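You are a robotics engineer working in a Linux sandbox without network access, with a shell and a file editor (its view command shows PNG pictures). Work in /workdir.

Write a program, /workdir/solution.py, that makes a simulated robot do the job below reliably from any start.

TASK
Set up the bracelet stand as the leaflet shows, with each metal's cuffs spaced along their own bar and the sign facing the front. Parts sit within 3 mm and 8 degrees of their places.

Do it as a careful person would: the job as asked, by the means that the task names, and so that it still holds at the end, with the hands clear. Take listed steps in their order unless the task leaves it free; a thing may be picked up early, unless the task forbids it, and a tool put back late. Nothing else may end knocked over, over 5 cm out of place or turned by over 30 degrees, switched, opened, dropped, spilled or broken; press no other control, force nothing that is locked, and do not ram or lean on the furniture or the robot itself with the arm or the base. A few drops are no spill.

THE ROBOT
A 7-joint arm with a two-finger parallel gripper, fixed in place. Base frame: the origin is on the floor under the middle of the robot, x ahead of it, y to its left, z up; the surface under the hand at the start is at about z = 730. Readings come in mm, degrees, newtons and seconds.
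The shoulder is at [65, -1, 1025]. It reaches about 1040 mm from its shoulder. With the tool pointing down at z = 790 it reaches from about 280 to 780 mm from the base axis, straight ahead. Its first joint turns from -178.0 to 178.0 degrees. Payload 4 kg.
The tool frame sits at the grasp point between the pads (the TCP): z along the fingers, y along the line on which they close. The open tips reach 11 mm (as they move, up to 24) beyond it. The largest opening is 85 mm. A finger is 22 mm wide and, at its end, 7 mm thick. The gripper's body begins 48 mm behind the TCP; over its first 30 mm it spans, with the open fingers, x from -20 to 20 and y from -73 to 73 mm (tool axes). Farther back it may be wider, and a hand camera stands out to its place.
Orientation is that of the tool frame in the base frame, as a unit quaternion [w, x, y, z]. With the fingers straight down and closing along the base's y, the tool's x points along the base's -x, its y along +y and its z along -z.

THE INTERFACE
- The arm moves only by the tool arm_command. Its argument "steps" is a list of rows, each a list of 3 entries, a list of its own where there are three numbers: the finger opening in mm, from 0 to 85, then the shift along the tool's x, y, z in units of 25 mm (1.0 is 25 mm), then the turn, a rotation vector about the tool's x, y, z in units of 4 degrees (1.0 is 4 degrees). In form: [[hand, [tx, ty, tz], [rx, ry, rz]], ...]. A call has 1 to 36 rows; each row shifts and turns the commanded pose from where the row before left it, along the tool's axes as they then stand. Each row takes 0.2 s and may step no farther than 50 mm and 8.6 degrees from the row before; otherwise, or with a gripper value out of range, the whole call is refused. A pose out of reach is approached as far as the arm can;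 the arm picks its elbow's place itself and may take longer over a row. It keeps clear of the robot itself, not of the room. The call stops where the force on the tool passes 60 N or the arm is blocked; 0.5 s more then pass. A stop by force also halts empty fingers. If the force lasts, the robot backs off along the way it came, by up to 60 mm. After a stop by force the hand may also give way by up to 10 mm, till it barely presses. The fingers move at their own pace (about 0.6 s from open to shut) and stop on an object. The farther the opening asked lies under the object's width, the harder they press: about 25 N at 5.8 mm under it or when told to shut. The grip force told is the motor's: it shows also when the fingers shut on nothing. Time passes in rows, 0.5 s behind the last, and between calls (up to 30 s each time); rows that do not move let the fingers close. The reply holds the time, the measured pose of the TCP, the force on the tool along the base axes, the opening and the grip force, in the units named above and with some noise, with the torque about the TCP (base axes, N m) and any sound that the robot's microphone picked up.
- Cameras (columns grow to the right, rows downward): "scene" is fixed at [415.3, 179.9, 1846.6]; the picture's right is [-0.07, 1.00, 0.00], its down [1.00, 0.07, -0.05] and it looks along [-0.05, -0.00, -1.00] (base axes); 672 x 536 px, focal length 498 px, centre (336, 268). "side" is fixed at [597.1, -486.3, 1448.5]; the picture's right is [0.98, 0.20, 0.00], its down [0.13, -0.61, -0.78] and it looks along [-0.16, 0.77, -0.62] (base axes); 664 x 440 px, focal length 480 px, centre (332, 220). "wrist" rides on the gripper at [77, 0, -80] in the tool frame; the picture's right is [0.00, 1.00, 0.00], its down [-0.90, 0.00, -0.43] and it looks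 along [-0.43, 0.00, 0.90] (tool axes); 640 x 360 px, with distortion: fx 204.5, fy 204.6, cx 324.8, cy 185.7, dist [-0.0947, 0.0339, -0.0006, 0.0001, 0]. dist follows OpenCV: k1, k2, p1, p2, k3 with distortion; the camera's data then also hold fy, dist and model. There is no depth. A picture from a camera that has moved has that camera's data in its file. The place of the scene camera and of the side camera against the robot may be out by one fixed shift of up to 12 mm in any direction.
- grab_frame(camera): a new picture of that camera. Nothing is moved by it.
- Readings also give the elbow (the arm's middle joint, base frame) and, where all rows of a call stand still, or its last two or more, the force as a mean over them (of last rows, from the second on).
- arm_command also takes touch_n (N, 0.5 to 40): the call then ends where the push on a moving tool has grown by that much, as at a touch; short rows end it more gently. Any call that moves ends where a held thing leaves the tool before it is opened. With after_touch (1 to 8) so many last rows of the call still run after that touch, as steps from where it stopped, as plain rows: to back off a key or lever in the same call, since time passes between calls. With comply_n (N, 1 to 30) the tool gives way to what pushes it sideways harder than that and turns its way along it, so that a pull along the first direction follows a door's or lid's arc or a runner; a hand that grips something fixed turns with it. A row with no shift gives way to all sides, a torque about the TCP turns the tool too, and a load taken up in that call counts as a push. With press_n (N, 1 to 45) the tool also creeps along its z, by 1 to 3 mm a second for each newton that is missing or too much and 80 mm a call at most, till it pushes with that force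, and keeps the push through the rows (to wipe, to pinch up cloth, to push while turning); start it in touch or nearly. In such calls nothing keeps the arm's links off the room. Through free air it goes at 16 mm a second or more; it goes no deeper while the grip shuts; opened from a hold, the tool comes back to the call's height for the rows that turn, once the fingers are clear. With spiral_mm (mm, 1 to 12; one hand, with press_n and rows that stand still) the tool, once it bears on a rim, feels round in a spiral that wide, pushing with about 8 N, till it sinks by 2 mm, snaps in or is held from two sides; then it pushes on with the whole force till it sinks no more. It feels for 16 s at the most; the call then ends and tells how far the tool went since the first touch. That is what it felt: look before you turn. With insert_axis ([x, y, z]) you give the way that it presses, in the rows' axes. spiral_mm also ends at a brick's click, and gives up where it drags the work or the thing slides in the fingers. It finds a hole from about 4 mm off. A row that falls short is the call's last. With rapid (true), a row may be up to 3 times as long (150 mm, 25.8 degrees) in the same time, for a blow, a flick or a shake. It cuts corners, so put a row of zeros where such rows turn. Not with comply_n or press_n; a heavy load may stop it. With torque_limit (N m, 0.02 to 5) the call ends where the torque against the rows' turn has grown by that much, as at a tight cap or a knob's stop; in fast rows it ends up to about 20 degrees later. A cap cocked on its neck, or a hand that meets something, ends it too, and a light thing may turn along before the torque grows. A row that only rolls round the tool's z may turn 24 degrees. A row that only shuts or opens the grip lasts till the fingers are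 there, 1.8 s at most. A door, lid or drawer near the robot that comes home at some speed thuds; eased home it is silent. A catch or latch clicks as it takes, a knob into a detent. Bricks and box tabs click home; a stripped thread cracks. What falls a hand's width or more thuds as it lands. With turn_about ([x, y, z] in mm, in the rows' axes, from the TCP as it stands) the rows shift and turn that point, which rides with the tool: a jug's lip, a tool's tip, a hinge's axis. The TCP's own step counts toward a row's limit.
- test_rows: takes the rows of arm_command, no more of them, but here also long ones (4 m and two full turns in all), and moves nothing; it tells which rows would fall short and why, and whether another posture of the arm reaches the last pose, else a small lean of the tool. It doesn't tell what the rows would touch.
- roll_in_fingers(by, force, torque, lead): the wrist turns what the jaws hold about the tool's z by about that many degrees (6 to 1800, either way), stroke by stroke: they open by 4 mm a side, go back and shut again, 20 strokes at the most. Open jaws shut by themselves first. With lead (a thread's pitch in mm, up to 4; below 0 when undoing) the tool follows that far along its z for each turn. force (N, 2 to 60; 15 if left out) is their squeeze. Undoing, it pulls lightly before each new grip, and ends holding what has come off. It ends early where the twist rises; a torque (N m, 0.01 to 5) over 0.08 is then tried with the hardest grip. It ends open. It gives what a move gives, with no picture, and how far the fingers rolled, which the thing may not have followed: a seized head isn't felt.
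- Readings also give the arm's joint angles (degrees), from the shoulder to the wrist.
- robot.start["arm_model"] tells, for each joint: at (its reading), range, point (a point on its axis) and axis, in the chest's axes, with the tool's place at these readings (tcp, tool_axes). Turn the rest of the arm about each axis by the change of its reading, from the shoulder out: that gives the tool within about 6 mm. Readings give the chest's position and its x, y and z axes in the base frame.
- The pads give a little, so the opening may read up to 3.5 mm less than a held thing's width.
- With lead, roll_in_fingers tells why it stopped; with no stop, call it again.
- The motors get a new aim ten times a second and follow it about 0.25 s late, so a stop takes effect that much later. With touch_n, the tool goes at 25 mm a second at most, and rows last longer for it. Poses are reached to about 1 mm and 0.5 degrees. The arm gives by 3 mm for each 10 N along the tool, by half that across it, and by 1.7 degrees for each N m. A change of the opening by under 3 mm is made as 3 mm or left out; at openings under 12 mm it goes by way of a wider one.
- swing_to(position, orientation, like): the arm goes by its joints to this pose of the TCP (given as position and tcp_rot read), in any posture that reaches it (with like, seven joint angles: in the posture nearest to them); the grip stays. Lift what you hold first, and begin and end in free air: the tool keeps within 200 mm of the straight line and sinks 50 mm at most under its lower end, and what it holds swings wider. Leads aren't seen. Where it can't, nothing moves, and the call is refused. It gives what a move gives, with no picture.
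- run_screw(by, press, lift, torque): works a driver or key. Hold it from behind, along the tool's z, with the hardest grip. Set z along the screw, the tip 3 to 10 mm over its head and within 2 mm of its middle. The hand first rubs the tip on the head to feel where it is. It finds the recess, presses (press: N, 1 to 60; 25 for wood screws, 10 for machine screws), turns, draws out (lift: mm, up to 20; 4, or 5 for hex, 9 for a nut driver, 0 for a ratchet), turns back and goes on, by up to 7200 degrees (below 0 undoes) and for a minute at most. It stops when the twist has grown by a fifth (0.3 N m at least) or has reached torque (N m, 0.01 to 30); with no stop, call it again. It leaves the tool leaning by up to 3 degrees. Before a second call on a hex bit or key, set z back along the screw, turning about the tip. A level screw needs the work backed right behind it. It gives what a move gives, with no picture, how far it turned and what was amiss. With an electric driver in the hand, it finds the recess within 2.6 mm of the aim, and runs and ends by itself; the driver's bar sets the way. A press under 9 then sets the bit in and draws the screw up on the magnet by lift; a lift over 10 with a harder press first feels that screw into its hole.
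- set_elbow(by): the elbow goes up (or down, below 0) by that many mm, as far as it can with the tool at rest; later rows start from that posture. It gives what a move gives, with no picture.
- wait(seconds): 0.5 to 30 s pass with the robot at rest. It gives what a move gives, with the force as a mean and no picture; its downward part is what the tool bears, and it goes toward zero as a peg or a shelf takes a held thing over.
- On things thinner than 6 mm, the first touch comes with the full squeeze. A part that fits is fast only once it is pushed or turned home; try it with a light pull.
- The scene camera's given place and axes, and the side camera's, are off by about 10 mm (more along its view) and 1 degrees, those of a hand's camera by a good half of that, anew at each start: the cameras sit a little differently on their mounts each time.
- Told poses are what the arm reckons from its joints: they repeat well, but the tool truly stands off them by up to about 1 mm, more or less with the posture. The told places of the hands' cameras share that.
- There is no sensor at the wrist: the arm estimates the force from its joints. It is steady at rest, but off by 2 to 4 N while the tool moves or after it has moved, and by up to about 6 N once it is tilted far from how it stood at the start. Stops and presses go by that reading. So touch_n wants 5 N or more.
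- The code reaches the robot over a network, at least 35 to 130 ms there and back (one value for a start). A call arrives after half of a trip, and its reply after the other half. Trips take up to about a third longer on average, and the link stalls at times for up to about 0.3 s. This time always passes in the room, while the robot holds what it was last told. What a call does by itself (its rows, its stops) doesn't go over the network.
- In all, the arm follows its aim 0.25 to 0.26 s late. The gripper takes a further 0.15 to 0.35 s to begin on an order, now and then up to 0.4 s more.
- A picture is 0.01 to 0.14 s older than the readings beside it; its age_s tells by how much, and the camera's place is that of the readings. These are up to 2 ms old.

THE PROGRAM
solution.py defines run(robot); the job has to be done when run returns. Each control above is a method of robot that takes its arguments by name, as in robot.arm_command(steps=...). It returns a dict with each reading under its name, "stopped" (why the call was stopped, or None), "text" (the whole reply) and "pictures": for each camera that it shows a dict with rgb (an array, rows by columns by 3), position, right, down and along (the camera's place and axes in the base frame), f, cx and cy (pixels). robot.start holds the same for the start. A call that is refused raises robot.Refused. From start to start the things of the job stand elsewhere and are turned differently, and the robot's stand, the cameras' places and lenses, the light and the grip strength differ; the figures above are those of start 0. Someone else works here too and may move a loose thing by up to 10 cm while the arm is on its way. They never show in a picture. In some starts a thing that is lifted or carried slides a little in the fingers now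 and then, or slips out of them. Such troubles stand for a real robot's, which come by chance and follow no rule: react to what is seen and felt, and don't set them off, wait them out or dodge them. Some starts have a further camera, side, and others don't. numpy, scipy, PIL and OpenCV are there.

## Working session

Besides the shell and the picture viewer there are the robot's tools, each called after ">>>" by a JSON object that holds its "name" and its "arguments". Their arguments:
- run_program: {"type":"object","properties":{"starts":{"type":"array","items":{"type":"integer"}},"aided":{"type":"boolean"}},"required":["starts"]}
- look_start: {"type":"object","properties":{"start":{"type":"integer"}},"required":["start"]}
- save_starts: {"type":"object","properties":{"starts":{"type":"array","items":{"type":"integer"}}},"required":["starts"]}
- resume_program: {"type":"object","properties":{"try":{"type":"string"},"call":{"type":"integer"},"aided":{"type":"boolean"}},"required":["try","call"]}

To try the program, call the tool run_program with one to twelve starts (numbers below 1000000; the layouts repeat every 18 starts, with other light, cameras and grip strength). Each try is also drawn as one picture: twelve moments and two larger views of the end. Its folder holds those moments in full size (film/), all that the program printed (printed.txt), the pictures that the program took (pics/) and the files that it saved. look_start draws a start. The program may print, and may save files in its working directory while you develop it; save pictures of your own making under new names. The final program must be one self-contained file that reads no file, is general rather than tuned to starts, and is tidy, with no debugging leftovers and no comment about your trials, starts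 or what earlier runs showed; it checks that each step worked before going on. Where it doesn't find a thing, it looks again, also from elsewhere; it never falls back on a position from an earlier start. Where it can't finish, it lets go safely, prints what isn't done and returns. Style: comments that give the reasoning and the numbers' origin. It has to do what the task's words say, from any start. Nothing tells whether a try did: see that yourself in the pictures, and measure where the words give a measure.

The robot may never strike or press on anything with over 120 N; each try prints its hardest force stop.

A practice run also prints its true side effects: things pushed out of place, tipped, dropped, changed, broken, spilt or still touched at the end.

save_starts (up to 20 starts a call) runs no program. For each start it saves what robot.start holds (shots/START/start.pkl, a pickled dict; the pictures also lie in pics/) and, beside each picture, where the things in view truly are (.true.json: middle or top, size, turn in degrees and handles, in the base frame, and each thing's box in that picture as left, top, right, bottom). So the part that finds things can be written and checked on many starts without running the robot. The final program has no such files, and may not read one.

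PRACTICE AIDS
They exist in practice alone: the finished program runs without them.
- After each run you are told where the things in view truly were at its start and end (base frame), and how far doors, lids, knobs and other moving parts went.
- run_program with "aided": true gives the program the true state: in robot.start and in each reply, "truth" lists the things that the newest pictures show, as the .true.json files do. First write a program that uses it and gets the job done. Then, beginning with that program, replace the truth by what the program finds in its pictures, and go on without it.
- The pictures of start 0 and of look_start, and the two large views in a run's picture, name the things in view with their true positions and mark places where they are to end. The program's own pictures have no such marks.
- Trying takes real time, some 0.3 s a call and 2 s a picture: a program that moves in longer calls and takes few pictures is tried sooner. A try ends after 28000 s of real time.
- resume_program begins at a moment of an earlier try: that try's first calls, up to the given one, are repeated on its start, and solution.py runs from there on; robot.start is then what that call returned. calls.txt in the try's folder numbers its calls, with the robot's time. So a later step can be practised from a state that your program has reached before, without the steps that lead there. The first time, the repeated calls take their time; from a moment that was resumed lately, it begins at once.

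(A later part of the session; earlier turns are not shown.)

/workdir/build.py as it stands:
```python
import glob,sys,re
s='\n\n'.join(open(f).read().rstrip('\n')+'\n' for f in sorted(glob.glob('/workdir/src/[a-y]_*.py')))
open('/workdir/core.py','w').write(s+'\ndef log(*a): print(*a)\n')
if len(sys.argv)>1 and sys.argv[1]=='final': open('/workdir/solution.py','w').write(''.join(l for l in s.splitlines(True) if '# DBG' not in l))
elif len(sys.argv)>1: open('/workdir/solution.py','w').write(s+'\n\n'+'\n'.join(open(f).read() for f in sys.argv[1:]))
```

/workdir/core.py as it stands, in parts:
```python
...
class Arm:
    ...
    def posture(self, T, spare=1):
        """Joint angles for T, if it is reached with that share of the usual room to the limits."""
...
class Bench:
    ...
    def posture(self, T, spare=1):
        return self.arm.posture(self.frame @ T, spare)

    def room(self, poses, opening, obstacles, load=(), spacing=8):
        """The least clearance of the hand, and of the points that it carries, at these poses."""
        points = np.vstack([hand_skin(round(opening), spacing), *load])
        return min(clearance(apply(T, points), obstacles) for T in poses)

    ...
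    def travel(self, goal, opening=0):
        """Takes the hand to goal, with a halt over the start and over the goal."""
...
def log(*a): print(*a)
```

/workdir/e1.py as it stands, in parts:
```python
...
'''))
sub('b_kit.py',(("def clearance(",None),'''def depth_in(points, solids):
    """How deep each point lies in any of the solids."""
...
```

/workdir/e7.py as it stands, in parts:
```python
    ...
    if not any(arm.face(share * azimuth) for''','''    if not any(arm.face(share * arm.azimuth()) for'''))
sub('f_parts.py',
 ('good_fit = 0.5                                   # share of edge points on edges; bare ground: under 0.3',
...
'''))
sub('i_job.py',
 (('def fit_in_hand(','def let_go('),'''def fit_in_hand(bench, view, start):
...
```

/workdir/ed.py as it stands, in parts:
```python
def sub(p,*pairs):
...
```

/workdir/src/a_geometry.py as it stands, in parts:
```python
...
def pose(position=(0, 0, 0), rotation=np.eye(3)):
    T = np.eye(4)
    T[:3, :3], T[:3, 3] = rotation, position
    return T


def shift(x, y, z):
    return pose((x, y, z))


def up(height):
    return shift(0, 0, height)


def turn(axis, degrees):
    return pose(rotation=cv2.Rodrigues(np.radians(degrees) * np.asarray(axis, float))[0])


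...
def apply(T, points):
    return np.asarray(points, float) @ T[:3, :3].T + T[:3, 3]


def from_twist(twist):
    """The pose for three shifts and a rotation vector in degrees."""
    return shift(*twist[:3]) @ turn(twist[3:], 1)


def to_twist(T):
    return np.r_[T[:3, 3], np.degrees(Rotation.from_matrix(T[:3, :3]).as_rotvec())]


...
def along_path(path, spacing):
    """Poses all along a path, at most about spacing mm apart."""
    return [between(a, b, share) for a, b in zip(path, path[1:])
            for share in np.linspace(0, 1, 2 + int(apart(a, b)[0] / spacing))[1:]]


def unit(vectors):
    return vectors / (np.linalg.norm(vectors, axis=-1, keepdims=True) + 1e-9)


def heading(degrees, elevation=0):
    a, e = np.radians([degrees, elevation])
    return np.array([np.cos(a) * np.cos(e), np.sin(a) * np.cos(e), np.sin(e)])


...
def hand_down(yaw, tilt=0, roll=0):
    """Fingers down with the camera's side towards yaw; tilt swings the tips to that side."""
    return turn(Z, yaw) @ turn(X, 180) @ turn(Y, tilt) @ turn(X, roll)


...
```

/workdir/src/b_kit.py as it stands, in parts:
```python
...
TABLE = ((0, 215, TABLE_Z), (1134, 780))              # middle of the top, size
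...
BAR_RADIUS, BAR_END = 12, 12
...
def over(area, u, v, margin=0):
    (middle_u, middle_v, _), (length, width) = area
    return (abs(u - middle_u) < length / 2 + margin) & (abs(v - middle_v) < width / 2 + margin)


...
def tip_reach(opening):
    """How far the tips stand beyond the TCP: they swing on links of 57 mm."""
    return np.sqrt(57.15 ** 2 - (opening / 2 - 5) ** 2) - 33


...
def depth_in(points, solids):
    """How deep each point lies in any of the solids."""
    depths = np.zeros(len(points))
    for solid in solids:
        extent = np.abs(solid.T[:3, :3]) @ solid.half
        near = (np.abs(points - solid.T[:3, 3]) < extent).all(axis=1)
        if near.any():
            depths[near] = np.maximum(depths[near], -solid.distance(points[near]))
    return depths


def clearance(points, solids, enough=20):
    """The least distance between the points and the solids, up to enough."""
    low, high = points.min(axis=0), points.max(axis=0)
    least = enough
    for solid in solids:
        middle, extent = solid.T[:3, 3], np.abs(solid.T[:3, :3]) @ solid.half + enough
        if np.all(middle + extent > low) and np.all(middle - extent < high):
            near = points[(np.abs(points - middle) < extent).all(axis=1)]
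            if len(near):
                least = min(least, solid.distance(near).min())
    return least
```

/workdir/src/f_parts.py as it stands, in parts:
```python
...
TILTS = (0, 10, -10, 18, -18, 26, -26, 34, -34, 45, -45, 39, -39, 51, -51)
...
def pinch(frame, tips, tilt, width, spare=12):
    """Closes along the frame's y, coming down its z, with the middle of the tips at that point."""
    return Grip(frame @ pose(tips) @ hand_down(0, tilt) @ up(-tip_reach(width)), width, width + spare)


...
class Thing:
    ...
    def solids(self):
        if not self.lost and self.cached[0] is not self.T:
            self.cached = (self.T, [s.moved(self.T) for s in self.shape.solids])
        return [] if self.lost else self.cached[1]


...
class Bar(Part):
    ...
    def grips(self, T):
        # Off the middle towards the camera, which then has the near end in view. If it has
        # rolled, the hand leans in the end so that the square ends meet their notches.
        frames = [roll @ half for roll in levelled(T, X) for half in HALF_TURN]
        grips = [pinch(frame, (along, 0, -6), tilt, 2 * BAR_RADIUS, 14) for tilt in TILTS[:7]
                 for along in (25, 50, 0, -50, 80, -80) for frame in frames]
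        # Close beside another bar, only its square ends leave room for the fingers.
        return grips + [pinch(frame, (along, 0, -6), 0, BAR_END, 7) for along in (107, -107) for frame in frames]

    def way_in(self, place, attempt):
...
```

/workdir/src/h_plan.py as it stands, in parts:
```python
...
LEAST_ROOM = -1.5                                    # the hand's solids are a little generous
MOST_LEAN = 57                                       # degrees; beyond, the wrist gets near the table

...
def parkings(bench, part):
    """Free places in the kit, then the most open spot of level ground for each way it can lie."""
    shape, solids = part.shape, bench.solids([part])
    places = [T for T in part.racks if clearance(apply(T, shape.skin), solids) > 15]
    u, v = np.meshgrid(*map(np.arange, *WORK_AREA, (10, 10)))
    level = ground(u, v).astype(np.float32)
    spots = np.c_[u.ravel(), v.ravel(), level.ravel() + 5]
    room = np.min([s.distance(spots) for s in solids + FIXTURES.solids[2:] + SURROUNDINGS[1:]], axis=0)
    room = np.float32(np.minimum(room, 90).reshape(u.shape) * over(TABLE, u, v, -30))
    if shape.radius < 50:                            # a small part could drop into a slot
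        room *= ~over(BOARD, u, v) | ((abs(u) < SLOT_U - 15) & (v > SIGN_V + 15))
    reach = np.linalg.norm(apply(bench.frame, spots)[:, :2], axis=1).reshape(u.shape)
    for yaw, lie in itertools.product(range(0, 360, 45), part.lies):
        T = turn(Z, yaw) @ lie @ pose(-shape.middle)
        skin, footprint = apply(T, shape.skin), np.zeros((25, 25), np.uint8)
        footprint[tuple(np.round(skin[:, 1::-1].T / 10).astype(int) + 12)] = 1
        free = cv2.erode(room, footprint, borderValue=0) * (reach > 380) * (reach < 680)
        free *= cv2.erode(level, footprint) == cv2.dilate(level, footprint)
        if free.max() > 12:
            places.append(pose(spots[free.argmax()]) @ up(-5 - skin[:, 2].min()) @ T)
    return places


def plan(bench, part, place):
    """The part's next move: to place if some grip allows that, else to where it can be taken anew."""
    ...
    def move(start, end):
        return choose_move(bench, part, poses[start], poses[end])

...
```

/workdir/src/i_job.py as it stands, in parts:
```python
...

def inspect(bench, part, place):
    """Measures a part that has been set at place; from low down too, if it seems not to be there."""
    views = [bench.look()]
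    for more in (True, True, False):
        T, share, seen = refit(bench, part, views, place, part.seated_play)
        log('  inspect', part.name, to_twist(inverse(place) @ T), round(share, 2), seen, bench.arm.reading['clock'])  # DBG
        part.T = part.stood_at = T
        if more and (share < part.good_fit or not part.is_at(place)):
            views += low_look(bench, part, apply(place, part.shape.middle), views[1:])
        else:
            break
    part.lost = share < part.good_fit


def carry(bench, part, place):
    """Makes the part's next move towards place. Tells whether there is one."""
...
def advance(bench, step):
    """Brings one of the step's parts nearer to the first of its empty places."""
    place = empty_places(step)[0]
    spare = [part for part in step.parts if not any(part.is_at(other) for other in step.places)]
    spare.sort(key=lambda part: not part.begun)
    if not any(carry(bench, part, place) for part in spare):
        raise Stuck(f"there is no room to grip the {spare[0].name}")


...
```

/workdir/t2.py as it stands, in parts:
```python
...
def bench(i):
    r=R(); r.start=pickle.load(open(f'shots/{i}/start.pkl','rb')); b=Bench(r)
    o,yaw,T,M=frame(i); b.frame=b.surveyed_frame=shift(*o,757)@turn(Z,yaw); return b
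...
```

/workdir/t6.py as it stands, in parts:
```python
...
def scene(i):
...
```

```bash
cd /workdir && cat src/a_geometry.py src/g_survey.py
```

```text
"""Sets up the bracelet stand in the order of its leaflet.

Everything is planned in the stand's frame: the origin lies on top of the base board, midway
between its two long slots; u runs to the right (to the cuff racks), v to the back (to the
leaflet), z up. Lengths are in mm, angles in degrees, poses are 4 x 4 matrices.

The sizes of the kit were measured by triangulation in hand-camera pictures; the places of the
parts on the finished stand are read off the leaflet. Where the kit lies, how the hand camera sits
on its mount and where each part is are found anew, by fitting these shapes to edges in pictures.
"""
import collections
import functools
import itertools

import cv2
import numpy as np
from scipy.spatial.transform import Rotation


class Trouble(Exception):
    """A step did not go as it should; the text says what was seen or felt."""


class Stuck(Exception):
    """The job cannot go on."""


# ---------------------------------------------------------------- poses

X, Y, Z = np.eye(3)


def pose(position=(0, 0, 0), rotation=np.eye(3)):
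    T = np.eye(4)
    T[:3, :3], T[:3, 3] = rotation, position
    return T


def shift(x, y, z):
    return pose((x, y, z))


def up(height):
    return shift(0, 0, height)


def turn(axis, degrees):
    return pose(rotation=cv2.Rodrigues(np.radians(degrees) * np.asarray(axis, float))[0])


def inverse(T):
    return pose(-T[:3, :3].T @ T[:3, 3], T[:3, :3].T)


def apply(T, points):
    return np.asarray(points, float) @ T[:3, :3].T + T[:3, 3]


def from_twist(twist):
    """The pose for three shifts and a rotation vector in degrees."""
    return shift(*twist[:3]) @ turn(twist[3:], 1)


def to_twist(T):
    return np.r_[T[:3, 3], np.degrees(Rotation.from_matrix(T[:3, :3]).as_rotvec())]


def apart(A, B):
    """Distance and angle between two poses."""
    twist = to_twist(inverse(A) @ B)
    return np.linalg.norm(twist[:3]), np.linalg.norm(twist[3:])


def between(A, B, share):
    return A @ from_twist(share * to_twist(inverse(A) @ B))


def along_path(path, spacing):
    """Poses all along a path, at most about spacing mm apart."""
    return [between(a, b, share) for a, b in zip(path, path[1:])
            for share in np.linspace(0, 1, 2 + int(apart(a, b)[0] / spacing))[1:]]


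def unit(vectors):
    return vectors / (np.linalg.norm(vectors, axis=-1, keepdims=True) + 1e-9)


def heading(degrees, elevation=0):
    a, e = np.radians([degrees, elevation])
    return np.array([np.cos(a) * np.cos(e), np.sin(a) * np.cos(e), np.sin(e)])


def lean_of(direction):
    """The angle between a unit vector and the vertical."""
    return np.degrees(np.arccos(np.clip(direction[2], -1, 1)))


def levelled(T, axis):
    """The two turns about that axis of T that make its y level."""
    level = np.cross(T[2, :3], axis)
    angle = np.degrees(np.arctan2(np.cross(Y, level) @ axis, level[1]))
    return [turn(axis, angle), turn(axis, angle + 180)]


def hand_down(yaw, tilt=0, roll=0):
    """Fingers down with the camera's side towards yaw; tilt swings the tips to that side."""
    return turn(Z, yaw) @ turn(X, 180) @ turn(Y, tilt) @ turn(X, roll)


# ---------------------------------------------------------------- shapes

class Solid:
    """A box, or a cylinder about its z; serves to tell what is hidden and what is in the way."""

    def __init__(self, T, half, is_round=False):
        self.T, self.half, self.is_round = T, np.asarray(half, float), is_round
        self.radius = np.linalg.norm(self.half)

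    def moved(self, T):
        return Solid(T @ self.T, self.half, self.is_round)

    def local(self, points):
        return (points - self.T[:3, 3]) @ self.T[:3, :3]

    def distance(self, points):
        p = np.abs(self.local(points))
        if self.is_round:
            out = np.c_[np.hypot(p[:, 0], p[:, 1]), p[:, 2]] - self.half[1:]
        else:
            out = p - self.half
        return np.linalg.norm(np.maximum(out, 0), axis=1) + np.minimum(out.max(axis=1), 0)

    def hides(self, points, eye, grow):
        """Which of the points this solid, grown by so many mm, hides from the eye."""
        half = np.maximum(self.half + grow, 0.2)
        p = self.local(points)
        ray = self.local(eye) - p + 1e-9
        a, b = (-half - p) / ray, (half - p) / ray
        enter, leave = np.minimum(a, b).max(axis=1), np.maximum(a, b).min(axis=1)
        if self.is_round:
            square = (ray[:, :2] ** 2).sum(axis=1)
            middle = -(p[:, :2] * ray[:, :2]).sum(axis=1) / square
            spread = middle ** 2 - ((p[:, :2] ** 2).sum(axis=1) - half[0] ** 2) / square
            spread = np.sqrt(np.maximum(spread, 0))
            enter, leave = np.maximum(enter, middle - spread), np.minimum(leave, middle + spread)
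        return (enter < leave) & (leave > 0) & (enter < 1)

    def skin(self, spacing):
        """Points all over the surface."""
        counts = np.ceil(2 * self.half / spacing).astype(int) + 1 + self.is_round
        grid = np.stack(np.meshgrid(*[np.linspace(-1, 1, n) for n in counts]), -1).reshape(-1, 3)
        grid = grid[np.abs(grid).max(axis=1) > 0.999]
        if self.is_round:
            grid[:, :2] = unit(grid[:, :2]) * np.abs(grid[:, :2]).max(axis=1, keepdims=True)
        return apply(self.T, grid * self.half)


def box(centre, size):
    return Solid(pose(centre), np.divide(size, 2))


def cylinder(centre, radius, length, along_x=False):
    return Solid(pose(centre) @ turn(Y, 90 * along_x), (radius, radius, length / 2), True)


def link(a, b, thickness, width):
    """A box between two points (y, z), so wide along x."""
    dy, dz = np.subtract(b, a)
    T = shift(0, *np.add(a, b) / 2) @ turn(X, np.degrees(np.arctan2(dz, dy)))
    return Solid(T, (width / 2, np.hypot(dy, dz) / 2, thickness / 2))


def edge(a, b, normal_1, normal_2, crease, polarity=0, spacing=2.5):
    """Rows of: point, direction, the two faces' normals, whether it shows as a crease, polarity."""
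    a, b = np.asarray(a, float), np.asarray(b, float)
    length = np.linalg.norm(b - a)
    count = max(1, int(length / spacing))
    points = a + np.outer((np.arange(count) + 0.5) / count, b - a)
    rest = np.r_[(b - a) / length, normal_1, normal_2, crease, polarity]
    return np.c_[points, np.tile(rest, (count, 1))]


def prism_edges(outline, width, creases=True, spacing=2.5):
    """Edges of an anticlockwise outline in (y, z) that is drawn out along x."""
    corners = np.c_[np.zeros(len(outline)), outline]
    following = np.roll(corners, -1, axis=0)
    normals = unit(np.cross(following - corners, X))
    half, rows = X * width / 2, []
    for a, b, normal, before in zip(corners, following, normals, np.roll(normals, 1, axis=0)):
        rows += [edge(a + s * half, b + s * half, normal, s * X, creases, 0, spacing)
                 for s in (-1, 1)]
        rows.append(edge(a - half, a + half, normal, before, creases and normal @ before < 0.8,
                         0, spacing))
    return np.vstack(rows)


def moved_edges(T, rows):
    turned = [rows[:, k:k + 3] @ T[:3, :3].T for k in (3, 6, 9)]
    return np.hstack([apply(T, rows[:, :3]), *turned, rows[:, 12:]])


def box_edges(centre, size, spacing=2.5):
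    outline = np.array([(-1, -1), (1, -1), (1, 1), (-1, 1)]) * np.divide(size[1:], 2)
    return moved_edges(pose(centre), prism_edges(outline, size[0], spacing=spacing))


def lathe_edges(profile, spacing=2.5, facets=28):
    """Edges of a profile of (radius, z), given anticlockwise, that is spun about z."""
    corners = np.array([(r, 0, z) for r, z in profile], float)
    normals = unit(np.cross(Y, np.diff(corners, axis=0)))
    back, on = (turn(Z, s * 180 / facets)[:3, :3] for s in (-1, 1))
    rows = []
    for k, normal in enumerate(normals):
        if abs(normal[0]) > 0.1:
            rows.append(edge(corners[k], corners[k + 1], back @ normal, on @ normal, False, 0,
                             spacing))
        if k and corners[k, 0] > 0:
            rows.append(edge(corners[k] - Y / 2, corners[k] + Y / 2, normal, normals[k - 1],
                             normal @ normals[k - 1] < 0.5))
    rows = np.vstack(rows)
    return np.vstack([moved_edges(turn(Z, 360 * k / facets), rows) for k in range(facets)])


def flat_edges(centre, size, polarity, spacing):
    """A level rectangle that is redder (+1) or less red (-1) inside than around it."""
    c = [np.add(centre, (a * size[0] / 2, b * size[1] / 2, 0))
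         for a, b in ((-1, -1), (1, -1), (1, 1), (-1, 1))]
    return np.vstack([edge(c[k - 1], c[k], Z, Z, True, polarity, spacing) for k in range(4)])


class Shape:
    def __init__(self, edges, solids, twins=(np.eye(4),)):
        """twins are the turns that leave the shape as it looks."""
        self.edges, self.solids, self.twins = np.vstack(edges), solids, twins
        self.skin = np.vstack([s.skin(max(6, s.radius / 12)) for s in solids])
        self.middle = (self.skin.min(axis=0) + self.skin.max(axis=0)) / 2
        self.radius = np.linalg.norm(self.skin - self.middle, axis=1).max()

    def outline(self, eye):
        """The edge rows that face the eye as outlines or as clear creases."""
        rows = self.edges
        ray = unit(eye - rows[:, :3])
        a, b = (ray * rows[:, 6:9]).sum(axis=1), (ray * rows[:, 9:12]).sum(axis=1)
        shown = (a * b < 0) | ((rows[:, 12] > 0) & (np.minimum(a, b) > 0.25))
        end_on = np.abs((ray * rows[:, 3:6]).sum(axis=1)) > 0.96
        return rows[shown & ~end_on]
# ---------------------------------------------------------------- finding things

WORK_AREA = np.array([(-530, -180), (595, 405)])     # the table, as far back as the arm reaches
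LETTERS = 0.015      # the brightness varies by about 0.05 over lettering, by under 0.01 on a blank face


def near_views(bench, target, distance, yaw, tilt=0):
    """Viewpoints onto target, those most like the one asked for first."""
    choices = itertools.product(range(-180, 180, 15), range(-40, 50, 10), (0, 30, 60, 120))
    for by, new_tilt, farther in sorted(choices, key=lambda c: abs(c[0]) / 2 + abs(c[1] - tilt) + c[2] / 2):
        yield bench.viewpoint(target, distance + farther, yaw + by, new_tilt)


def look_around(bench, target, distance, yaws):
    """Views of target from these sides, or from as near them as the arm gets."""
    views = []
    for yaw in yaws:
        if bench.visit(T for T in near_views(bench, target, distance, yaw, -15) if all(
                apart(T @ bench.mount, view.camera)[0] > distance / 4 for view in views)):
            views.append(bench.look())
    return views


def find_stand(bench):
    """Sets the frame to some mm. Returns a picture from high over the base board."""
    arm, pictures = bench.arm, bench.robot.start["pictures"]
    frame = find_mat(pictures.values())
    if not any(arm.face(share * arm.azimuth()) for share in (1, 0.7, 0.3)):
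        raise Stuck("the arm does not get into its working posture")
    for azimuth in (0, 45, 0, -45):
        if frame is None and arm.face(azimuth):      # the arm may have hidden the mat: look past it
            frame = find_mat([bench.picture(camera) for camera in pictures])
    if frame is None:
        raise Stuck("the mat with the kit is not to be seen")
    bench.frame = bench.surveyed_frame = frame
    bench.visit(near_views(bench, BOARD[0], 430, 90))
    picture = bench.picture()
    closer = find_mat([picture])
    if closer is not None and apart(closer, frame)[0] < 60:
        bench.frame = bench.surveyed_frame = closer
    return picture


def tour(bench, aside=0):
    """Pictures of the whole work area. They differ widely in direction, which is what tells the
    camera's error on its mount from an error in the stand's place."""
    pictures = []
    for u, v, yaw, tilt in ((-240, 30, 90, 0), (-90, 150, 170, -10), (-20, -60, 180, -20),
                            (110, 170, 90, 30), (340, 170, 45, 20), (440, 20, 45, 25),
                            (250, -70, 0, -10)):
        if bench.visit(near_views(bench, (u + aside, v, MAT_Z), 270, yaw + aside, tilt)):
            pictures.append(bench.picture())
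    return pictures


def find_leaflet(bench, leaflet, views):
    """It stands behind the board, and the hand has to keep clear of it."""
    for view in views:
        view.explain(bench.solids([leaflet]))
    turns = [turn(Z, yaw) for yaw in range(-20, 21, 2)]
    fits = [fit(LEAFLET, T, views, [], (20, 20, 0.3, 1, 0.2, 4), reaches=(9, 6, 4, 2.5))
            for T in scan(LEAFLET, turns, views, [], (-90, 270, 100), (135, 455, 115), 5, 4)]
    leaflet.T = max(fits, key=lambda result: result[1])[0]


def refit(bench, part, views, T, sigma, **options):
    """Fits the part from T. Returns the pose, the share of its edge points that fit, their number."""
    return fit(part.shape, T, views, bench.solids([part]) + FIXTURES.solids, sigma, **options)


def settled(part, T):
    """T set exactly upright or flat on the ground, if it is that to within the error of a fit."""
    axis, middle = T[:3, :3] @ part.axis, apply(T, part.shape.middle)
    off = (lean_of(axis) + 45) % 90 - 45
    level = pose(middle) @ turn(unit(np.cross(axis, Z)), off) @ pose(-middle) @ T
    points = apply(level, part.shape.skin)
    gap = np.min(points[:, 2] - ground(points[:, 0], points[:, 1]))
    return up(-gap) @ level if abs(gap) < 2.5 and abs(off) < min(12, 200 / part.shape.radius) else T


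def candidates(bench, part, views, low, high, leans, count, guesses=()):
    """Poses with the part's middle between low and high, and their likeness, the best first."""
    shape, others = part.shape, bench.solids([part]) + FIXTURES.solids[2:]   # all but mat and board
    for view in views:
        view.explain(others)
    spacing = np.clip(shape.radius / 13, 2.5, 5)
    turns = orientations(part.axis, leans, np.degrees(3 * spacing / shape.radius), part.spins, part.stances)
    found, obstacles = [], bench.obstacles([part])
    thick = [solid for solid in obstacles if solid.half.min() > 4.5]
    for T in [*guesses, *scan(shape, turns, views, thick, low, high, spacing, count)]:
        close = nearest(views, apply(T, shape.middle), 5)
        T = max((T @ turn(part.axis, spin) for spin in part.fine_spins),
                key=lambda spun: likeness(shape, spun, close, []))
        fitted = refit(bench, part, close, T, (4, 4, 4, 10, 10, 10), axes=pose(shape.middle),
                       reaches=(1.6 * spacing, spacing, 2, 1.5))[0]
        # It has to touch something and reach into nothing, to within the error of such a fit.
        for T in (T, fitted):
            gap = abs(clearance(apply(T, shape.edges[:, :3]), obstacles))
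            if gap < 8:
                found.append((T, likeness(shape, T, close, others) - 0.015 * max(gap - 2, 0)))
    found.sort(key=lambda result: -result[1])
    middles = [apply(T, shape.middle) for T, _ in found]
    return [result for k, result in enumerate(found)
            if all(np.linalg.norm(middles[k] - better) > 20 for better in middles[:k])]


def confirm(bench, part, T):
    """Looks closely from three sides. If the part is about at T, notes its pose and returns True."""
    shape, middle = part.shape, apply(T, part.shape.middle)
    views = look_around(bench, middle, 125 + 0.7 * shape.radius, (90, 210, -30))
    groups = [[lean for lean in leans if abs(lean - lean_of(T[:3, :3] @ part.axis)) < 65] for leans in part.leans]
    found = [result for leans in groups if leans
             for result in candidates(bench, part, views, middle - 12, middle + 12, leans, 4, [T])]
    for T, _ in sorted(found, key=lambda result: -result[1])[:1]:
        others = bench.solids() + FIXTURES.solids[2:]
        fits = [refit(bench, part, views, T @ turn(part.axis, spin), (1, 1, 1, 8, 8, 8),
                      axes=pose(shape.middle), reaches=(3, 2, 1.5))[0] for spin in part.fine_spins]
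        T = settled(part, max(fits, key=lambda spun: likeness(shape, spun, views, others)))
        share, alike = refit(bench, part, views, T, None, reaches=())[1], likeness(shape, T, views, others)
        log('  confirm', part.name, to_twist(T), round(share, 2), round(alike, 2), len(views), round(clearance(apply(T, shape.edges[:, :3]), bench.obstacles([part])), 1))  # DBG
        if share > part.good_fit and alike > 0.24:        # likeness: over 0.3 if it is there, else under 0.2
            if part.T is not None:
                T = min((T @ twin for twin in shape.twins), key=lambda twin: apart(twin, part.T)[1])
            part.T, part.lost = T, False
            part.colour = tint(bench, part, views)
    return not part.lost


def search(bench, part, views, area, top=140):
    """Seeks the part in the views, first as it likely lies. Tells whether it was found."""
    doubtful = []
    for leans in part.leans:
        found = candidates(bench, part, views, (*area[0], TABLE_Z + 3), (*area[1], top), leans,
                           int(20 + part.shape.radius / 2))
        log('  search', part.name, leans, [(*apply(T, part.shape.middle).round().tolist(), round(float(a), 2)) for T, a in found[:4]])  # DBG
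        likely = [T for T, alike in found[:2] if alike > 0.26]
        if any(confirm(bench, part, T) for T in likely):
            return True
        doubtful += [result for result in found[len(likely):] if result[1] > 0.15]
    doubtful.sort(key=lambda result: -result[1])
    return any(confirm(bench, part, T) for T, _ in doubtful[:3])


def take_stock(bench, spot):
    """Looks around a spot after a trouble, and finds the mat anew: it lies loose. Returns the views."""
    pictures = [view.picture for view in look_around(bench, (*spot[:2], 0), 300, (0, 90, 180, 270))]
    before = bench.surveyed_frame
    share = bench.calibrate(pictures, mount_too=False)
    if share < 0.6:
        bench.surveyed_frame = find_mat(pictures)
        if bench.surveyed_frame is None or bench.calibrate(pictures, mount_too=False) < 0.6:
            bench.frame = bench.surveyed_frame = before
            raise Stuck("the mat is not where it was")
    log('  stock', round(share, 2), to_twist(inverse(before) @ bench.frame))  # DBG
    for thing in bench.things:
        if thing.T is not None and not over(MAT, *thing.T[:2, 3]):
            thing.T = inverse(bench.frame) @ before @ thing.T
    return [bench.view(picture) for picture in pictures]


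def recheck(bench, views):
    """Notes the parts that the views show to have left their places."""
    for part in bench.things:
        if isinstance(part, Part) and not part.lost:
            close = nearest(views, apply(part.T, part.shape.middle), 3)
            _, share, seen = refit(bench, part, close, part.T, (0.7, 0.7, 0.7, 1, 1, 1))
            part.lost = seen > 60 and share < 0.8 * part.good_fit
            if part.lost: log('  recheck', part.name, part.T[:3, 3], round(share, 2), seen)  # DBG


def still_at(bench, part, T, views):
    """Whether the lost part is about at T after all, perhaps askew; notes its pose if so."""
    middle, leans = apply(T, part.shape.middle), lean_of(T[:3, :3] @ part.axis) + np.array([0, 7, -7, 14, -14])
    found = candidates(bench, part, views, middle - 25, middle + 25, leans, 12, [T])
    log('  still at', part.name, [(*apply(T, part.shape.middle).round().tolist(), round(float(a), 2)) for T, a in found[:2]])  # DBG
    return any(alike > 0.24 and confirm(bench, part, T) for T, alike in found[:1])


def find(bench, part):
    """Finds a lost part: where it last stood, around where it was lost, then all over the table."""
    if part.T is not None:
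        spot = apply(part.T, part.shape.middle)
        views = take_stock(bench, spot)
        reach = 150 + part.shape.radius / 2
        found = still_at(bench, part, part.stood_at, views) or search(
            bench, part, views, np.clip([spot[:2] - reach, spot[:2] + reach], *WORK_AREA))
        recheck(bench, views)
        if found:
            return
    for aside in (40, -40):
        if search(bench, part, [bench.view(picture) for picture in tour(bench, aside)], WORK_AREA, 80):
            return
    raise Stuck(f"the {part.name} is nowhere to be seen")


def find_all(bench):
    """Finds all lost parts. Where those have the same shape, their metals tell which is which."""
    found = []
    for _ in range(12):
        lost = [part for part in bench.things if part.lost]
        if not lost:
            break
        find(bench, lost[0])
        found.append(lost[0])
    else:
        raise Stuck("the parts do not stay where they are seen")
    for a, b in itertools.permutations(found, 2):
        if a.shape is b.shape and not any(tints is None for tints in (a.metal, b.metal, a.colour, b.colour)):
            if (a.metal - b.metal) @ (a.colour - b.colour) < 0:
                a.T, a.colour, b.T, b.colour = b.T, b.colour, a.T, a.colour


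def tint(bench, part, views):
    """Logs of red over green and of green over blue on the part's outer wall, highlights aside."""
    if part.wall is None:
        return None
    points, colours = apply(part.T, part.wall), [np.zeros((0, 3))]
    outwards = unit(points - part.T[:3, 3])
    for view in nearest(views, part.T[:3, 3], 4):
        facing = (unit(view.eye - points) * outwards).sum(axis=1) > 0.3
        shown = points[facing & view.unhidden(points, bench.solids())]
        colours.append(sample(view.image, view.project(shown)[0]) + 4)
    colours = np.vstack(colours)
    colours = colours[colours.max(axis=1) < 250]
    return np.median(np.log(colours[:, :2] / colours[:, 1:]), axis=0) if len(colours) > 4 else None


def low_look(bench, part, target, others):
    """A list of the view onto target from 25 degrees over the table, from another side than the
    other views; empty if the hand gets to no such place."""
    solids = [s for s in bench.solids([part]) + FIXTURES.solids[2:] if s.distance(target[None])[0] > 18]

    def viewpoints():
        for distance, tilt, yaw in itertools.product((130, 160, 200, 250), (-35, -25, -15), range(0, 360, 15)):
            eye, T = target + distance * heading(yaw, 25), hand_down(yaw, tilt)
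            if all(unit(eye - target) @ unit(view.eye - target) < 0.85 for view in others) and not any(
                    solid.hides(target[None], eye, 10)[0] for solid in solids):
                yield pose(eye - (T @ bench.mount)[:3, 3]) @ T

    return [bench.look()] if bench.visit(viewpoints()) else []


def turn_of_peg(bench, post):
    """Fits the square peg of the standing post, which shows under the flange only from low down."""
    views = []
    for _ in range(3):
        views += low_look(bench, post, post.T[:3, 3] - 7 * Z, views)
    T, share, _ = refit(bench, post, views, post.T, post.play)
    if views and share < post.good_fit:
        post.lost = True
        raise Trouble("the post is not where it was")
    others = bench.solids([post]) + FIXTURES.solids + [s.moved(T) for s in POST.solids[1:]]
    fits = [fit(PEG, T @ turn(Z, yaw), views, others, (0.2, 0.2, 0.2, 0.1, 0.1, 6), reaches=(2.5, 1.5, 1.5))
            for yaw in range(0, 90, 10)]
    log('  peg', len(views), round(share, 2), [(round(float(to_twist(f[0])[5] % 90)), round(f[1] * f[2])) for f in fits])  # DBG
    post.T = pose(T[:3, 3], max(fits, key=lambda result: result[1] * result[2])[0][:3, :3])


def lettering(bench, sign, T, views):
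    """How much the brightness varies from letter to letter, on the two halves of the front that the
    sign would have at T; None if no view shows that face."""
    x, z = np.meshgrid(np.arange(-50, 50.0), np.r_[10:18, 25:33])
    points = apply(T, np.dstack([x, np.full_like(x, -3), z]))
    best, variation = 0.25, None
    for view in views:
        shown = view.unhidden(points.reshape(-1, 3), bench.solids([sign]) + FIXTURES.solids)
        facing = shown.mean() * unit(view.eye - points[8, 50]) @ -T[:3, 1]
        if facing > best:
            patch = np.log(sample(view.image, view.project(points)[0]).sum(axis=2) + 10)
            detail = np.abs(cv2.blur(patch, (3, 3)) - cv2.blur(patch, (15, 3))) * shown.reshape(x.shape)
            best, variation = facing, [np.median(half) for half in np.split(detail, 2)]
    log('  lettering', round(best, 2), variation and np.round(variation, 4).tolist())  # DBG
    return variation


def read_sign(bench, sign):
    """Turns the sign's pose so that its lettering is at the front and in the upper half."""
    middle, back = pose(SIGN.middle), np.degrees(np.arctan2(sign.T[1, 1], sign.T[0, 1]))
    views = look_around(bench, apply(sign.T, SIGN.middle), 150, (back, back + 180))
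    T, share, _ = refit(bench, sign, views, sign.T, sign.slack())
    if views and share < sign.good_fit:
        sign.lost = True
        raise Trouble("the sign is not where it was")
    flipped = T @ turn(Z, 180)
    front, rear = (lettering(bench, sign, side, views) for side in (T, flipped))
    if (rear and max(rear) > LETTERS) or (front and max(front) < LETTERS and not rear):
        T, front = flipped, rear
    if front and front[0] > max(LETTERS, front[1]):
        T = T @ middle @ turn(Y, 180) @ inverse(middle)
    sign.T = T
```

```bash
cd /workdir && cp -r src src_v5 && cat ed.py off.py t37.py t6.py && cat src/c_vision.py | head -150
```

```text
def sub(p,*pairs):
    p='/workdir/src/'+p; s=open(p).read()
    for a,b in pairs:
        if isinstance(a,tuple):
            i=s.index(a[0]); j=s.index(a[1],i) if a[1] else len(s); s=s[:i]+b+s[j:]
        else:
            assert a in s,(p,a); s=s.replace(a,b)
    open(p,'w').write(s)
from core import *
exec(open('/workdir/dbg.py').read())
from mont import mont
import glob,time,sys
def kit():
    sides=[Side('s',shift(*p,-4.5)) for p in SIDE_HOLDERS]
    bars=[Bar('b',shift(u,60,-6)@turn(Z,90)) for u in (-167,-222,-277)]
    cuffs=[Cuff('c',shift(u,v,17)) for v in RACK_V for u in RACK_PLACES]
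    return sides+bars+cuffs+[Sign('sign',shift(*SIGN_HOLDER,-18)),Thing('leaflet',LEAFLET,shift(50,230,TABLE_Z))]
def surveyed(i):
    f=sorted(glob.glob(f'/workdir/runs/0[01][90]_start{i}/log.pkl'))[-1]
    log=load_log(f)
    class R: start=log[0][2]
    b=Bench(R); b.things=kit(); pics=[r['pictures']['wrist'] for n,k,r in log if n=='grab_frame']
    b.frame=b.surveyed_frame=find_mat(pics[:1]); b.calibrate(pics)
    return b,pics
def overlay(view,items,solids=(),sc=2,crop=None):
    im=cv2.resize(view.picture['rgb'][...,::-1],None,fx=sc,fy=sc,interpolation=cv2.INTER_CUBIC); allp=[]
    for shape,T in items:
        rows=view.outline(shape,T); rows=rows[view.unhidden(rows[:,:3],list(solids)+[s.moved(T) for s in shape.solids])]
        for x,y in (view.project(rows[:,:3])[0]+0.5)*sc-0.5:
            im[int(round(y)),int(round(x))]=(255,0,255)
    if crop is not None:
        c=((view.project(np.array(crop[0],float)[None])[0][0]+0.5)*sc).astype(int); h=crop[1]*sc
        im=cv2.getRectSubPix(im,(2*h,2*h),(float(c[0]),float(c[1])))
    return im
def restore(run):
    """bench with frame and mount of a run, and its log"""
    log_=load_log(f'/workdir/runs/{run}/log.pkl')
    class R: start=log_[0][2]
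    b=Bench(R); b.things=kit()
    l=[x for x in open(f'/workdir/runs/{run}/log.txt') if 'survey' in x][0].split('[')
    F,M=[from_twist(np.array([float(x) for x in s.split(']')[0].split()])) for s in l[2:4]]
    b.frame=b.surveyed_frame=F; b.mount_error=M
    def at(k):
        for n,a,r in log_[:k+1][::-1]:
            if 'gripper_width' in r: b.arm.note(r); break
        class Rb:
            def grab_frame(camera): return log_[k][2]
        b.robot=Rb
        return b.look()
    return b,log_,at
def resurvey(run):
    """bench as after the kit's refit in the survey of that run, its log, at, and the survey's views"""
    b,lg,at=restore(run)
    k=int([x for x in open(f'/workdir/runs/{run}/log.txt') if 'survey' in x][0][1:].split(']')[0])
    views=[b.view(r['pictures']['wrist']) for n,a,r in lg[:k+1] if n=='grab_frame' and 'wrist' in r['pictures']]
    find_leaflet(b,b.things[-1],views)
    for p in b.things[:-1]: p.T=refit(b,p,nearest(views,p.T[:3,3],4),p.T,p.play)[0]
    return b,lg,at,views
def looks(lg,at,a,z): return [at(k) for k in range(a,z+1) if lg[k][0]=='grab_frame']
from t6 import *
b,parts,goals=scene(13)
for p,g in zip(parts[:7],goals): p.T=g
p=parts[7]; p.T=from_twist(np.array([235.21,22.45,10.56,1.76,-179.72,-8.9])); obs=b.obstacles([p])
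print(choose_way_out(b,p,p.T) is not None, len(parkings(b,p)))
for g in p.grips(p.T):
    tool=p.T@g.T
    if g.width>20 and lean_of_hand(tool)<57:
        way=[up(62)@tool]+[backed(tool,by) for by in (62,20,0)]
        print(round(lean_of_hand(tool)),tool[:3,2].round(1),b.posture(tool) is not None,round(b.room(way[:-1],g.opening,obs,spacing=4),1),round(room_for(b,g,way,obs),1),end=' | ')
t=time.time(); print(plan(b,p,goals[7]),time.time()-t)
from t2 import *
np.set_printoptions(precision=1,suppress=True)
def scene(i):
    b=bench(i)
    L,PT,c=pickle.load(open(f'v/s{i}.pkl','rb'))
    sides=[Side('s',shift(*p,-4.5)) for p in SIDE_HOLDERS]
    bars=[Bar('b',shift(u,60,-6)@turn(Z,90)) for u in (-167,-222,-277)]
    cf=[Cuff('c',T) for T in Cuff.racks]
    cuffs=[cf[k] for k in (1,5,6, 2,3,7, 0,4,8)]
    sign=Sign('sign',shift(*SIGN_HOLDER,-18)); post=Post('p',PT); rings=[Ring('r',T) for T,_ in c[:2]]
    parts=sides+bars+cuffs+[post]+rings+[sign]
    b.things=parts+[Thing('l',LEAFLET,L)]
    goals=[shift(100,0,0),shift(-100,0,0)]+[shift(0,v,z+6) for v,z in NOTCHES]+[shift(u,v,z+6-15.2) for v,z in NOTCHES[::-1] for u in CUFF_PLACES]+[shift(*HOLE,0),shift(*HOLE,14),shift(*HOLE,22),shift(0,SIGN_V,-12)]
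    return b,parts,goals
if __name__=='__main__':
  for i in map(int,sys.argv[1:]):
    t0=time.time(); b,parts,goals=scene(i); out=[]
    for p,g in zip(parts,goals):
        m=plan(b,p,g)
        if m is None: out.append(f'{p.name}:NONE'); p.T=g; continue
        out.append(f'{p.name}:{m.room:.1f}/{lean_of_hand(p.T@m.grip.T):.0f}'+('*' if apart(m.place,g)[0]>1 else '')+('' if m.grip.width in (9,24,13,16.6,22,6) else 'W')); p.T=g
    print(i,' '.join(out),round(time.time()-t0),flush=True)
# ---------------------------------------------------------------- vision

def told_pose(picture):
    axes = np.column_stack([picture["right"], picture["down"], picture["along"]])
    return pose(picture["position"], Rotation.from_matrix(axes).as_matrix())


def sample(image, pixels):
    """The image at pixels, an array (..., 2) of any shape."""
    flat = np.clip(pixels.reshape(-1, 2), -9, 9999).astype(np.float32)
    grid = np.resize(flat, (len(flat) // 1024 + 1, 1024, 2))
    values = cv2.remap(image, grid, None, cv2.INTER_LINEAR, borderMode=cv2.BORDER_REPLICATE)
    return values.reshape(-1, *image.shape[2:])[:len(flat)].reshape(pixels.shape[:-1] + image.shape[2:])


class View:
    """A picture with its camera's pose, and the fingers that stood in front of it."""

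    def __init__(self, picture, camera, fingers=()):
        self.picture, self.camera, self.fingers = picture, camera, fingers
        self.image = cv2.GaussianBlur(picture["rgb"].astype(np.float32), (0, 0), 0.7)

    @property
    def eye(self):
        return self.camera[:3, 3]

    def project(self, points):
        """Pixels of the points, and whether they lie in the picture."""
        c = self.picture
        local = (points - self.eye) @ self.camera[:3, :3]
        depth = np.maximum(local[..., 2], 1e-3)
        x, y = local[..., 0] / depth, local[..., 1] / depth
        k1, k2, p1, p2, k3 = c.get("dist", np.zeros(5))
        r = x * x + y * y
        scale = 1 + r * (k1 + r * (k2 + r * k3))
        column = c["cx"] + c["f"] * (x * scale + 2 * p1 * x * y + p2 * (r + 2 * x * x))
        row = c["cy"] + c.get("fy", c["f"]) * (y * scale + 2 * p2 * x * y + p1 * (r + 2 * y * y))
        rows, columns = self.image.shape[:2]
        inside = (depth > 15) & (r < 3) & (column > 4) & (column < columns - 5)
        return np.stack([column, row], -1), inside & (row > 4) & (row < rows - 5)

    def unhidden(self, points, solids, grow=-0.5):
        """Which points are in plain sight. Solids shrink a little so as not to hide their own edges."""
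        free = self.project(points)[1]
        rays = unit(points - self.eye)
        for group, by in ((self.fingers, grow + 1.5), (solids, grow)):
            for solid in group:
                middle = solid.T[:3, 3] - self.eye
                aside = middle @ middle - np.maximum(rays @ middle, 0) ** 2
                test = free & (aside < (solid.radius + 2 * max(by, 0)) ** 2)
                if test.any():
                    free[test] = ~solid.hides(points[test], self.eye, by)
        return free

    def outline(self, shape, T):
        return moved_edges(T, shape.outline(apply(inverse(T), self.eye)))

    def across(self, rows):
        """Pixels of edge rows, and the directions along and across the edges in the picture."""
        pixels = self.project(rows[:, :3])[0]
        along = unit(self.project(rows[:, :3] + 0.2 * rows[:, 3:6])[0] - pixels)
        return pixels, along, along[:, ::-1] * (1, -1)

    def match(self, rows, reach):
        """Seeks the colour step within reach pixels across each edge point.

        Returns whether one was found, how many pixels off it lies, and by how many pixels the
        point moves towards it for a mm along u, v and z.
        """
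        pixels, along, normal = self.across(rows)
        steps = np.arange(-reach - 1, reach + 1.01, 0.25)
        line = pixels[:, None] + steps[:, None] * normal[:, None]
        profile = sum(sample(self.image, line + k * along[:, None]) for k in (-1, 0, 1)) / 3
        slope, steps = profile[:, 4:] - profile[:, :-4], steps[2:-2]
        strength = np.linalg.norm(slope, axis=2) * (rows[:, 13:] * slope[..., 0] >= 0)
        inner = strength[:, 2:-2]
        peaks = inner * (inner >= strength[:, 1:-3]) * (inner >= strength[:, 3:-1])
        best = (peaks * np.exp(-0.5 * (steps[2:-2] / reach) ** 2)).argmax(axis=1)
        each = np.arange(len(rows))
        a, b, c = (strength[each, best + k] for k in (0, 2, 4))
        offset = steps[best + 2] + 0.5 * np.clip(0.5 * (a - c) / np.minimum(a - 2 * b + c, -1e-6), -1, 1)
        gain = np.stack([((self.project(rows[:, :3] + 0.1 * axis)[0] - pixels) * normal).sum(axis=1)
                         for axis in (X, Y, Z)], axis=1) / 0.1
        return peaks[each, best] > 5, offset, gain   # grain alone makes steps of up to about 4

    def explain(self, solids):
        """Works out the edges that are left on the table when all that is known is blanked out.

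        Each pixel of field holds the edge's direction as cos and sin of twice its angle, scaled
        down where the edge is faint, and whether the pixel counts.
        """
        c, (height, width) = self.picture, self.image.shape[:2]
        lens = np.array([[c["f"], 0, c["cx"]], [0, c.get("fy", c["f"]), c["cy"]], [0, 0, 1]])
        grid = np.dstack(np.meshgrid(np.arange(0.5, width, 2), np.arange(0.5, height, 2)))
        rays = cv2.undistortPoints(grid.reshape(-1, 1, 2), lens, c.get("dist"))[:, 0]
        rays = np.c_[rays, np.ones(len(rays))] @ self.camera[:3, :3].T
        ends = self.eye + rays * (self.eye[2] - TABLE_Z) / np.maximum(-rays[:, 2:], 0.05)
        rim = over(TABLE, ends[:, 0], ends[:, 1], 5) & ~over(TABLE, ends[:, 0], ends[:, 1], -3)
        counts = self.unhidden(ends, solids, 1.5) & ~rim
        counts = cv2.resize(counts.reshape(grid.shape[:2]).astype(np.uint8), (width, height),
                            interpolation=cv2.INTER_NEAREST)
        counts = cv2.erode(counts, np.ones((3, 3)))
        r, g, b = np.moveaxis(self.image + 4, 2, 0)
        cloth = cv2.morphologyEx(np.uint8((b > 1.15 * g) & (b > 1.4 * r)), cv2.MORPH_CLOSE, np.ones((9, 9)))
        counts[cv2.dilate(cv2.erode(cloth, np.ones((3, 3))), np.ones((9, 9))) > 0] = 0
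        rows = FIXTURES.edges[self.project(FIXTURES.edges[:, :3])[1]]
        lines = [self.project(rows[:, :3] + by * rows[:, 3:6])[0] for by in (-5, 5)]
        cv2.polylines(counts, list(np.stack(lines, 1).round().astype(np.int32)), False, 0, 3)
        fine, coarse = ([cv2.Sobel(image, cv2.CV_32F, *order, scale=1 / 8) for order in ((1, 0), (0, 1))]
                        for image in (self.image, cv2.GaussianBlur(self.image, (0, 0), 2.5)))
        energy, soft = (np.square(slopes).sum(axis=(0, 3)) for slopes in (fine, coarse))
        sharp = np.clip(1.6 * (1 - np.sqrt(soft / (energy + 1e-3))), 0, 1)   # shadows have soft edges
        dx, dy = fine
        field = np.dstack([(dx * dx - dy * dy).sum(axis=2), 2 * (dx * dy).sum(axis=2)])
        field *= (sharp / (energy + 40))[..., None]
        self.field = np.dstack([field * counts[..., None], counts])

    def agreement(self, rows):
        """The summed agreement of the edges with the field, and how many of their points count."""
        pixels, _, normal = self.across(rows)
        doubled = np.c_[normal[:, 0] ** 2 - normal[:, 1] ** 2, 2 * normal[:, 0] * normal[:, 1]]
        field = sample(self.field, pixels)
        return np.array([(field[:, :2] * doubled).sum(), field[:, 2].sum()])

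    def evidence(self, points, field):
        """Which points the field shows, and for those the six numbers that, multiplied with
        products(d, d), give the agreement of an edge that runs along d through the point."""
        pixels, shown = self.project(points)
        field = sample(field, pixels[shown])
        shown[shown] = field[:, 2] > 0.3
        field = field[field[:, 2] > 0.3]
        ray = unit(points[shown] - self.eye)
        x = unit(np.cross(self.camera[:3, 1], ray))
        y = np.cross(ray, x)
        form = field[:, :1] * (products(y, y) - products(x, x)) - 2 * field[:, 1:2] * products(x, y)
        return shown, form


def products(a, b):
    """The six entries of the symmetric product of vectors, scaled so that dot products hold."""
    i, j = [0, 1, 2, 0, 0, 1], [0, 1, 2, 1, 2, 2]
    return (a[:, i] * b[:, j] + a[:, j] * b[:, i]) / np.sqrt([4, 4, 4, 2, 2, 2])


def twist_gain(points, gain, T):
    """Pixels per mm and per degree, for shifts along and turns about the axes of T."""
    lever = np.cross(points - T[:3, 3], gain)
    return np.c_[gain @ T[:3, :3], np.radians(lever @ T[:3, :3])]
```

```bash
cd /workdir && cat > e8.py <<'EOF'
from ed import sub
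sub('f_parts.py',
("""        grips = [pinch(frame, (along, 0, -6), tilt, 2 * BAR_RADIUS, 14) for tilt in TILTS[:7]
                 for along in (25, 50, 0, -50, 80, -80) for frame in frames]
        # Close beside another bar, only its square ends leave room for the fingers.
        return grips + [pinch(frame, (along, 0, -6), 0, BAR_END, 7) for along in (107, -107) for frame in frames]
""","""        return [pinch(frame, (along, 0, -6), tilt, 2 * BAR_RADIUS, 14) for tilt in TILTS[:7]
                for along in (25, 50, 0, -50, 80, -80) for frame in frames]
"""))
sub('a_geometry.py',
("""        self.radius = np.linalg.norm(self.half)

    def moved""","""        self.radius = np.linalg.norm(self.half)
        self.extent = np.abs(T[:3, :3]) @ self.half  # half the size of the upright box around it

    def moved"""))
sub('b_kit.py',
("""        extent = np.abs(solid.T[:3, :3]) @ solid.half
        near = (np.abs(points - solid.T[:3, 3]) < extent).all(axis=1)
""","""        near = (np.abs(points - solid.T[:3, 3]) < solid.extent).all(axis=1)
"""),
("solid.T[:3, 3], np.abs(solid.T[:3, :3]) @ solid.half + enough","solid.T[:3, 3], solid.extent + enough"))
s=open('src/h_plan.py').read()
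s=s.replace("""MOST_LEAN = 57 ""","""HANDY_REACH = (380, 680)                             # from the robot's axis, most grips can be had
MOST_LEAN = 57 """)
s=s.replace("(reach > 380) * (reach < 680)","(np.clip(reach, *HANDY_REACH) == reach)")
s+='''

def slides(bench, part):
    """Level shifts that the part is free to make, those that take it most into the open first."""
    obstacles, skin = bench.obstacles([part]), apply(part.T, part.shape.skin)
    walls = [s for s in obstacles if s.T[2, 3] + s.extent[2] > skin[:, 2].min() + 3]
    gap, own_heading = clearance(skin, obstacles), np.degrees(np.arctan2(part.T[1, 0], part.T[0, 0]))

    def worth(points):
        reach = np.linalg.norm(apply(bench.frame, points.mean(axis=0))[:2])
        space = np.min([s.distance(points) for s in walls], axis=0)
        return np.minimum(space, 50).mean() - abs(reach - np.clip(reach, *HANDY_REACH)) / 5

    found = []
    for yaw in range(0, 360, 15) if gap > -4 else ():    # deeper in a solid, it stands in a holder
        for distance in range(5, 111, 5):
            by = distance * heading(own_heading + yaw)
            on_table = over(TABLE, *(skin + by)[:, :2].T, -30).all()
            if not on_table or clearance(skin + by, obstacles) < min(gap, 0) - 1.5:
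                break
            if distance in (25, 50, 80, 110):
                found.append((worth(skin + by) - distance / 20, by))
    return [by for value, by in sorted(found, key=lambda slide: -slide[0]) if value > worth(skin) + 2]


def choose_shove(bench, part, by):
    """The path of the shut fingers that pushes the part by that shift, low down and in line with
    its middle, so that it neither tips nor turns much; or None."""
    obstacles, skin, ahead = bench.obstacles([part]), apply(part.T, part.shape.skin), unit(by)
    middle, yaw = apply(part.T, part.shape.middle), np.degrees(np.arctan2(by[1], by[0]))
    heights = np.arange(skin[:, 2].min() + 4, skin[:, 2].max() - 3, 6)[:5]
    for height, tilt, aside in itertools.product(heights, (0, 20, -20), (90, -90, 0, 180)):
        tool = shift(*middle[:2], height) @ hand_down(yaw + aside, tilt) @ up(-tip_reach(0))
        behind = (pose(-back * ahead) @ tool for back in np.arange(part.shape.radius + 60, 0, -3))
        meeting = next((T for T in behind if bench.room([T], 0, part.solids(), spacing=4) < 1), None)
        if meeting is not None:
            start, end = pose(-7 * ahead) @ meeting, pose(by) @ meeting
            path = [up(60) @ start, start, end, pose(-6 * ahead) @ end, pose(60 * Z - 6 * ahead) @ end]
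            if (all(bench.posture(T) is not None for T in path)
                    and bench.room(along_path(path[:2], 10), 0, part.solids(), spacing=4) > 2
                    and bench.room(along_path(path, 10), 0, obstacles, spacing=4) > 1):
                return path
    return None
'''
open('src/h_plan.py','w').write(s)
sub('i_job.py',
("""def inspect(bench, part, place):""",'''def shove(bench, part):
    """Pushes a part that lies too hemmed in for any grip into the open. Tells whether it could try."""
    for by in slides(bench, part)[:16]:
        path = choose_shove(bench, part, by)
        if path:
            log('plan shove', part.name, by, to_twist(path[1]))  # DBG
            bench.travel(path[0])
            part.lost = True
            if bench.move(path[1:2], 10, touch=7) or bench.move(path[2:3], 5, touch=10):
                log('  shove touched', bench.tool[:3, 3] - path[1][:3, 3])  # DBG
                path[3:] = [pose(-2 * unit(by)) @ bench.tool, up(60) @ bench.tool]
            else:
                part.T = part.stood_at = pose(by) @ part.T
            bench.move(path[3:], 12)
            return True
    return False


def inspect(bench, part, place):'''),
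("""    if not any(carry(bench, part, place) for part in spare):
        raise Stuck""","""    if not any(carry(bench, part, place) for part in spare) and not any(shove(bench, part) for part in spare):
        raise Stuck"""))
EOF
python3 e8.py && python3 build.py && grep -n "bar at\|confirm bar" runs/019_start6/log.txt | tail; cat > t38.py <<'EOF'
from t6 import *
def show(b,p,g):
    t=time.time(); sl=slides(b,p); print(len(sl),[x[:2].round().tolist() for x in sl[:8]],round(time.time()-t,1))
    for by in sl[:16]:
        path=choose_shove(b,p,by)
        if path:
            print('shove',by,to_twist(path[1]),round(time.time()-t,1)); T=p.T; p.T=pose(by)@T
            m=plan(b,p,g); print('  then',m and (round(m.room,1),to_twist(m.place)),round(time.time()-t,1)); p.T=T; break
    else: print('no shove')
b,parts,goals=scene(13)
for p,g in zip(parts[:7],goals): p.T=g
p=parts[7]; p.T=from_twist(np.array([235.21,22.45,10.56,1.76,-179.72,-8.9])); show(b,p,goals[7])
for i in (6,0,13,11):
  b,parts,goals=scene(i)
  for p,g in zip(parts[:3],goals): p.T=g
  parts[3].T=shift(-191,55,-6)@turn(Z,90); parts[4].T=shift(-166.5,60,-6)@turn(Z,90.5)
  print(plan(b,parts[3],goals[3]),plan(b,parts[4],goals[3]))
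  show(b,parts[3],goals[3]); show(b,parts[4],goals[3])
EOF
OMP_NUM_THREADS=1 python3 t38.py
```

```text
41:[160]   confirm bar [-190.86   60.03   -6.     25.    -25.    -87.47] 0.94 0.51 3 0.1
59:[197] bar at [-277.09   60.13   -6.25    0.22    0.43   89.96] moved [-0.08 -0.23  0.39 -0.57  0.12  0.02] 0.92
Still running in the background as job /tmp/bash_jobs.1000/21e823f1ca2f (pid 3874).
```

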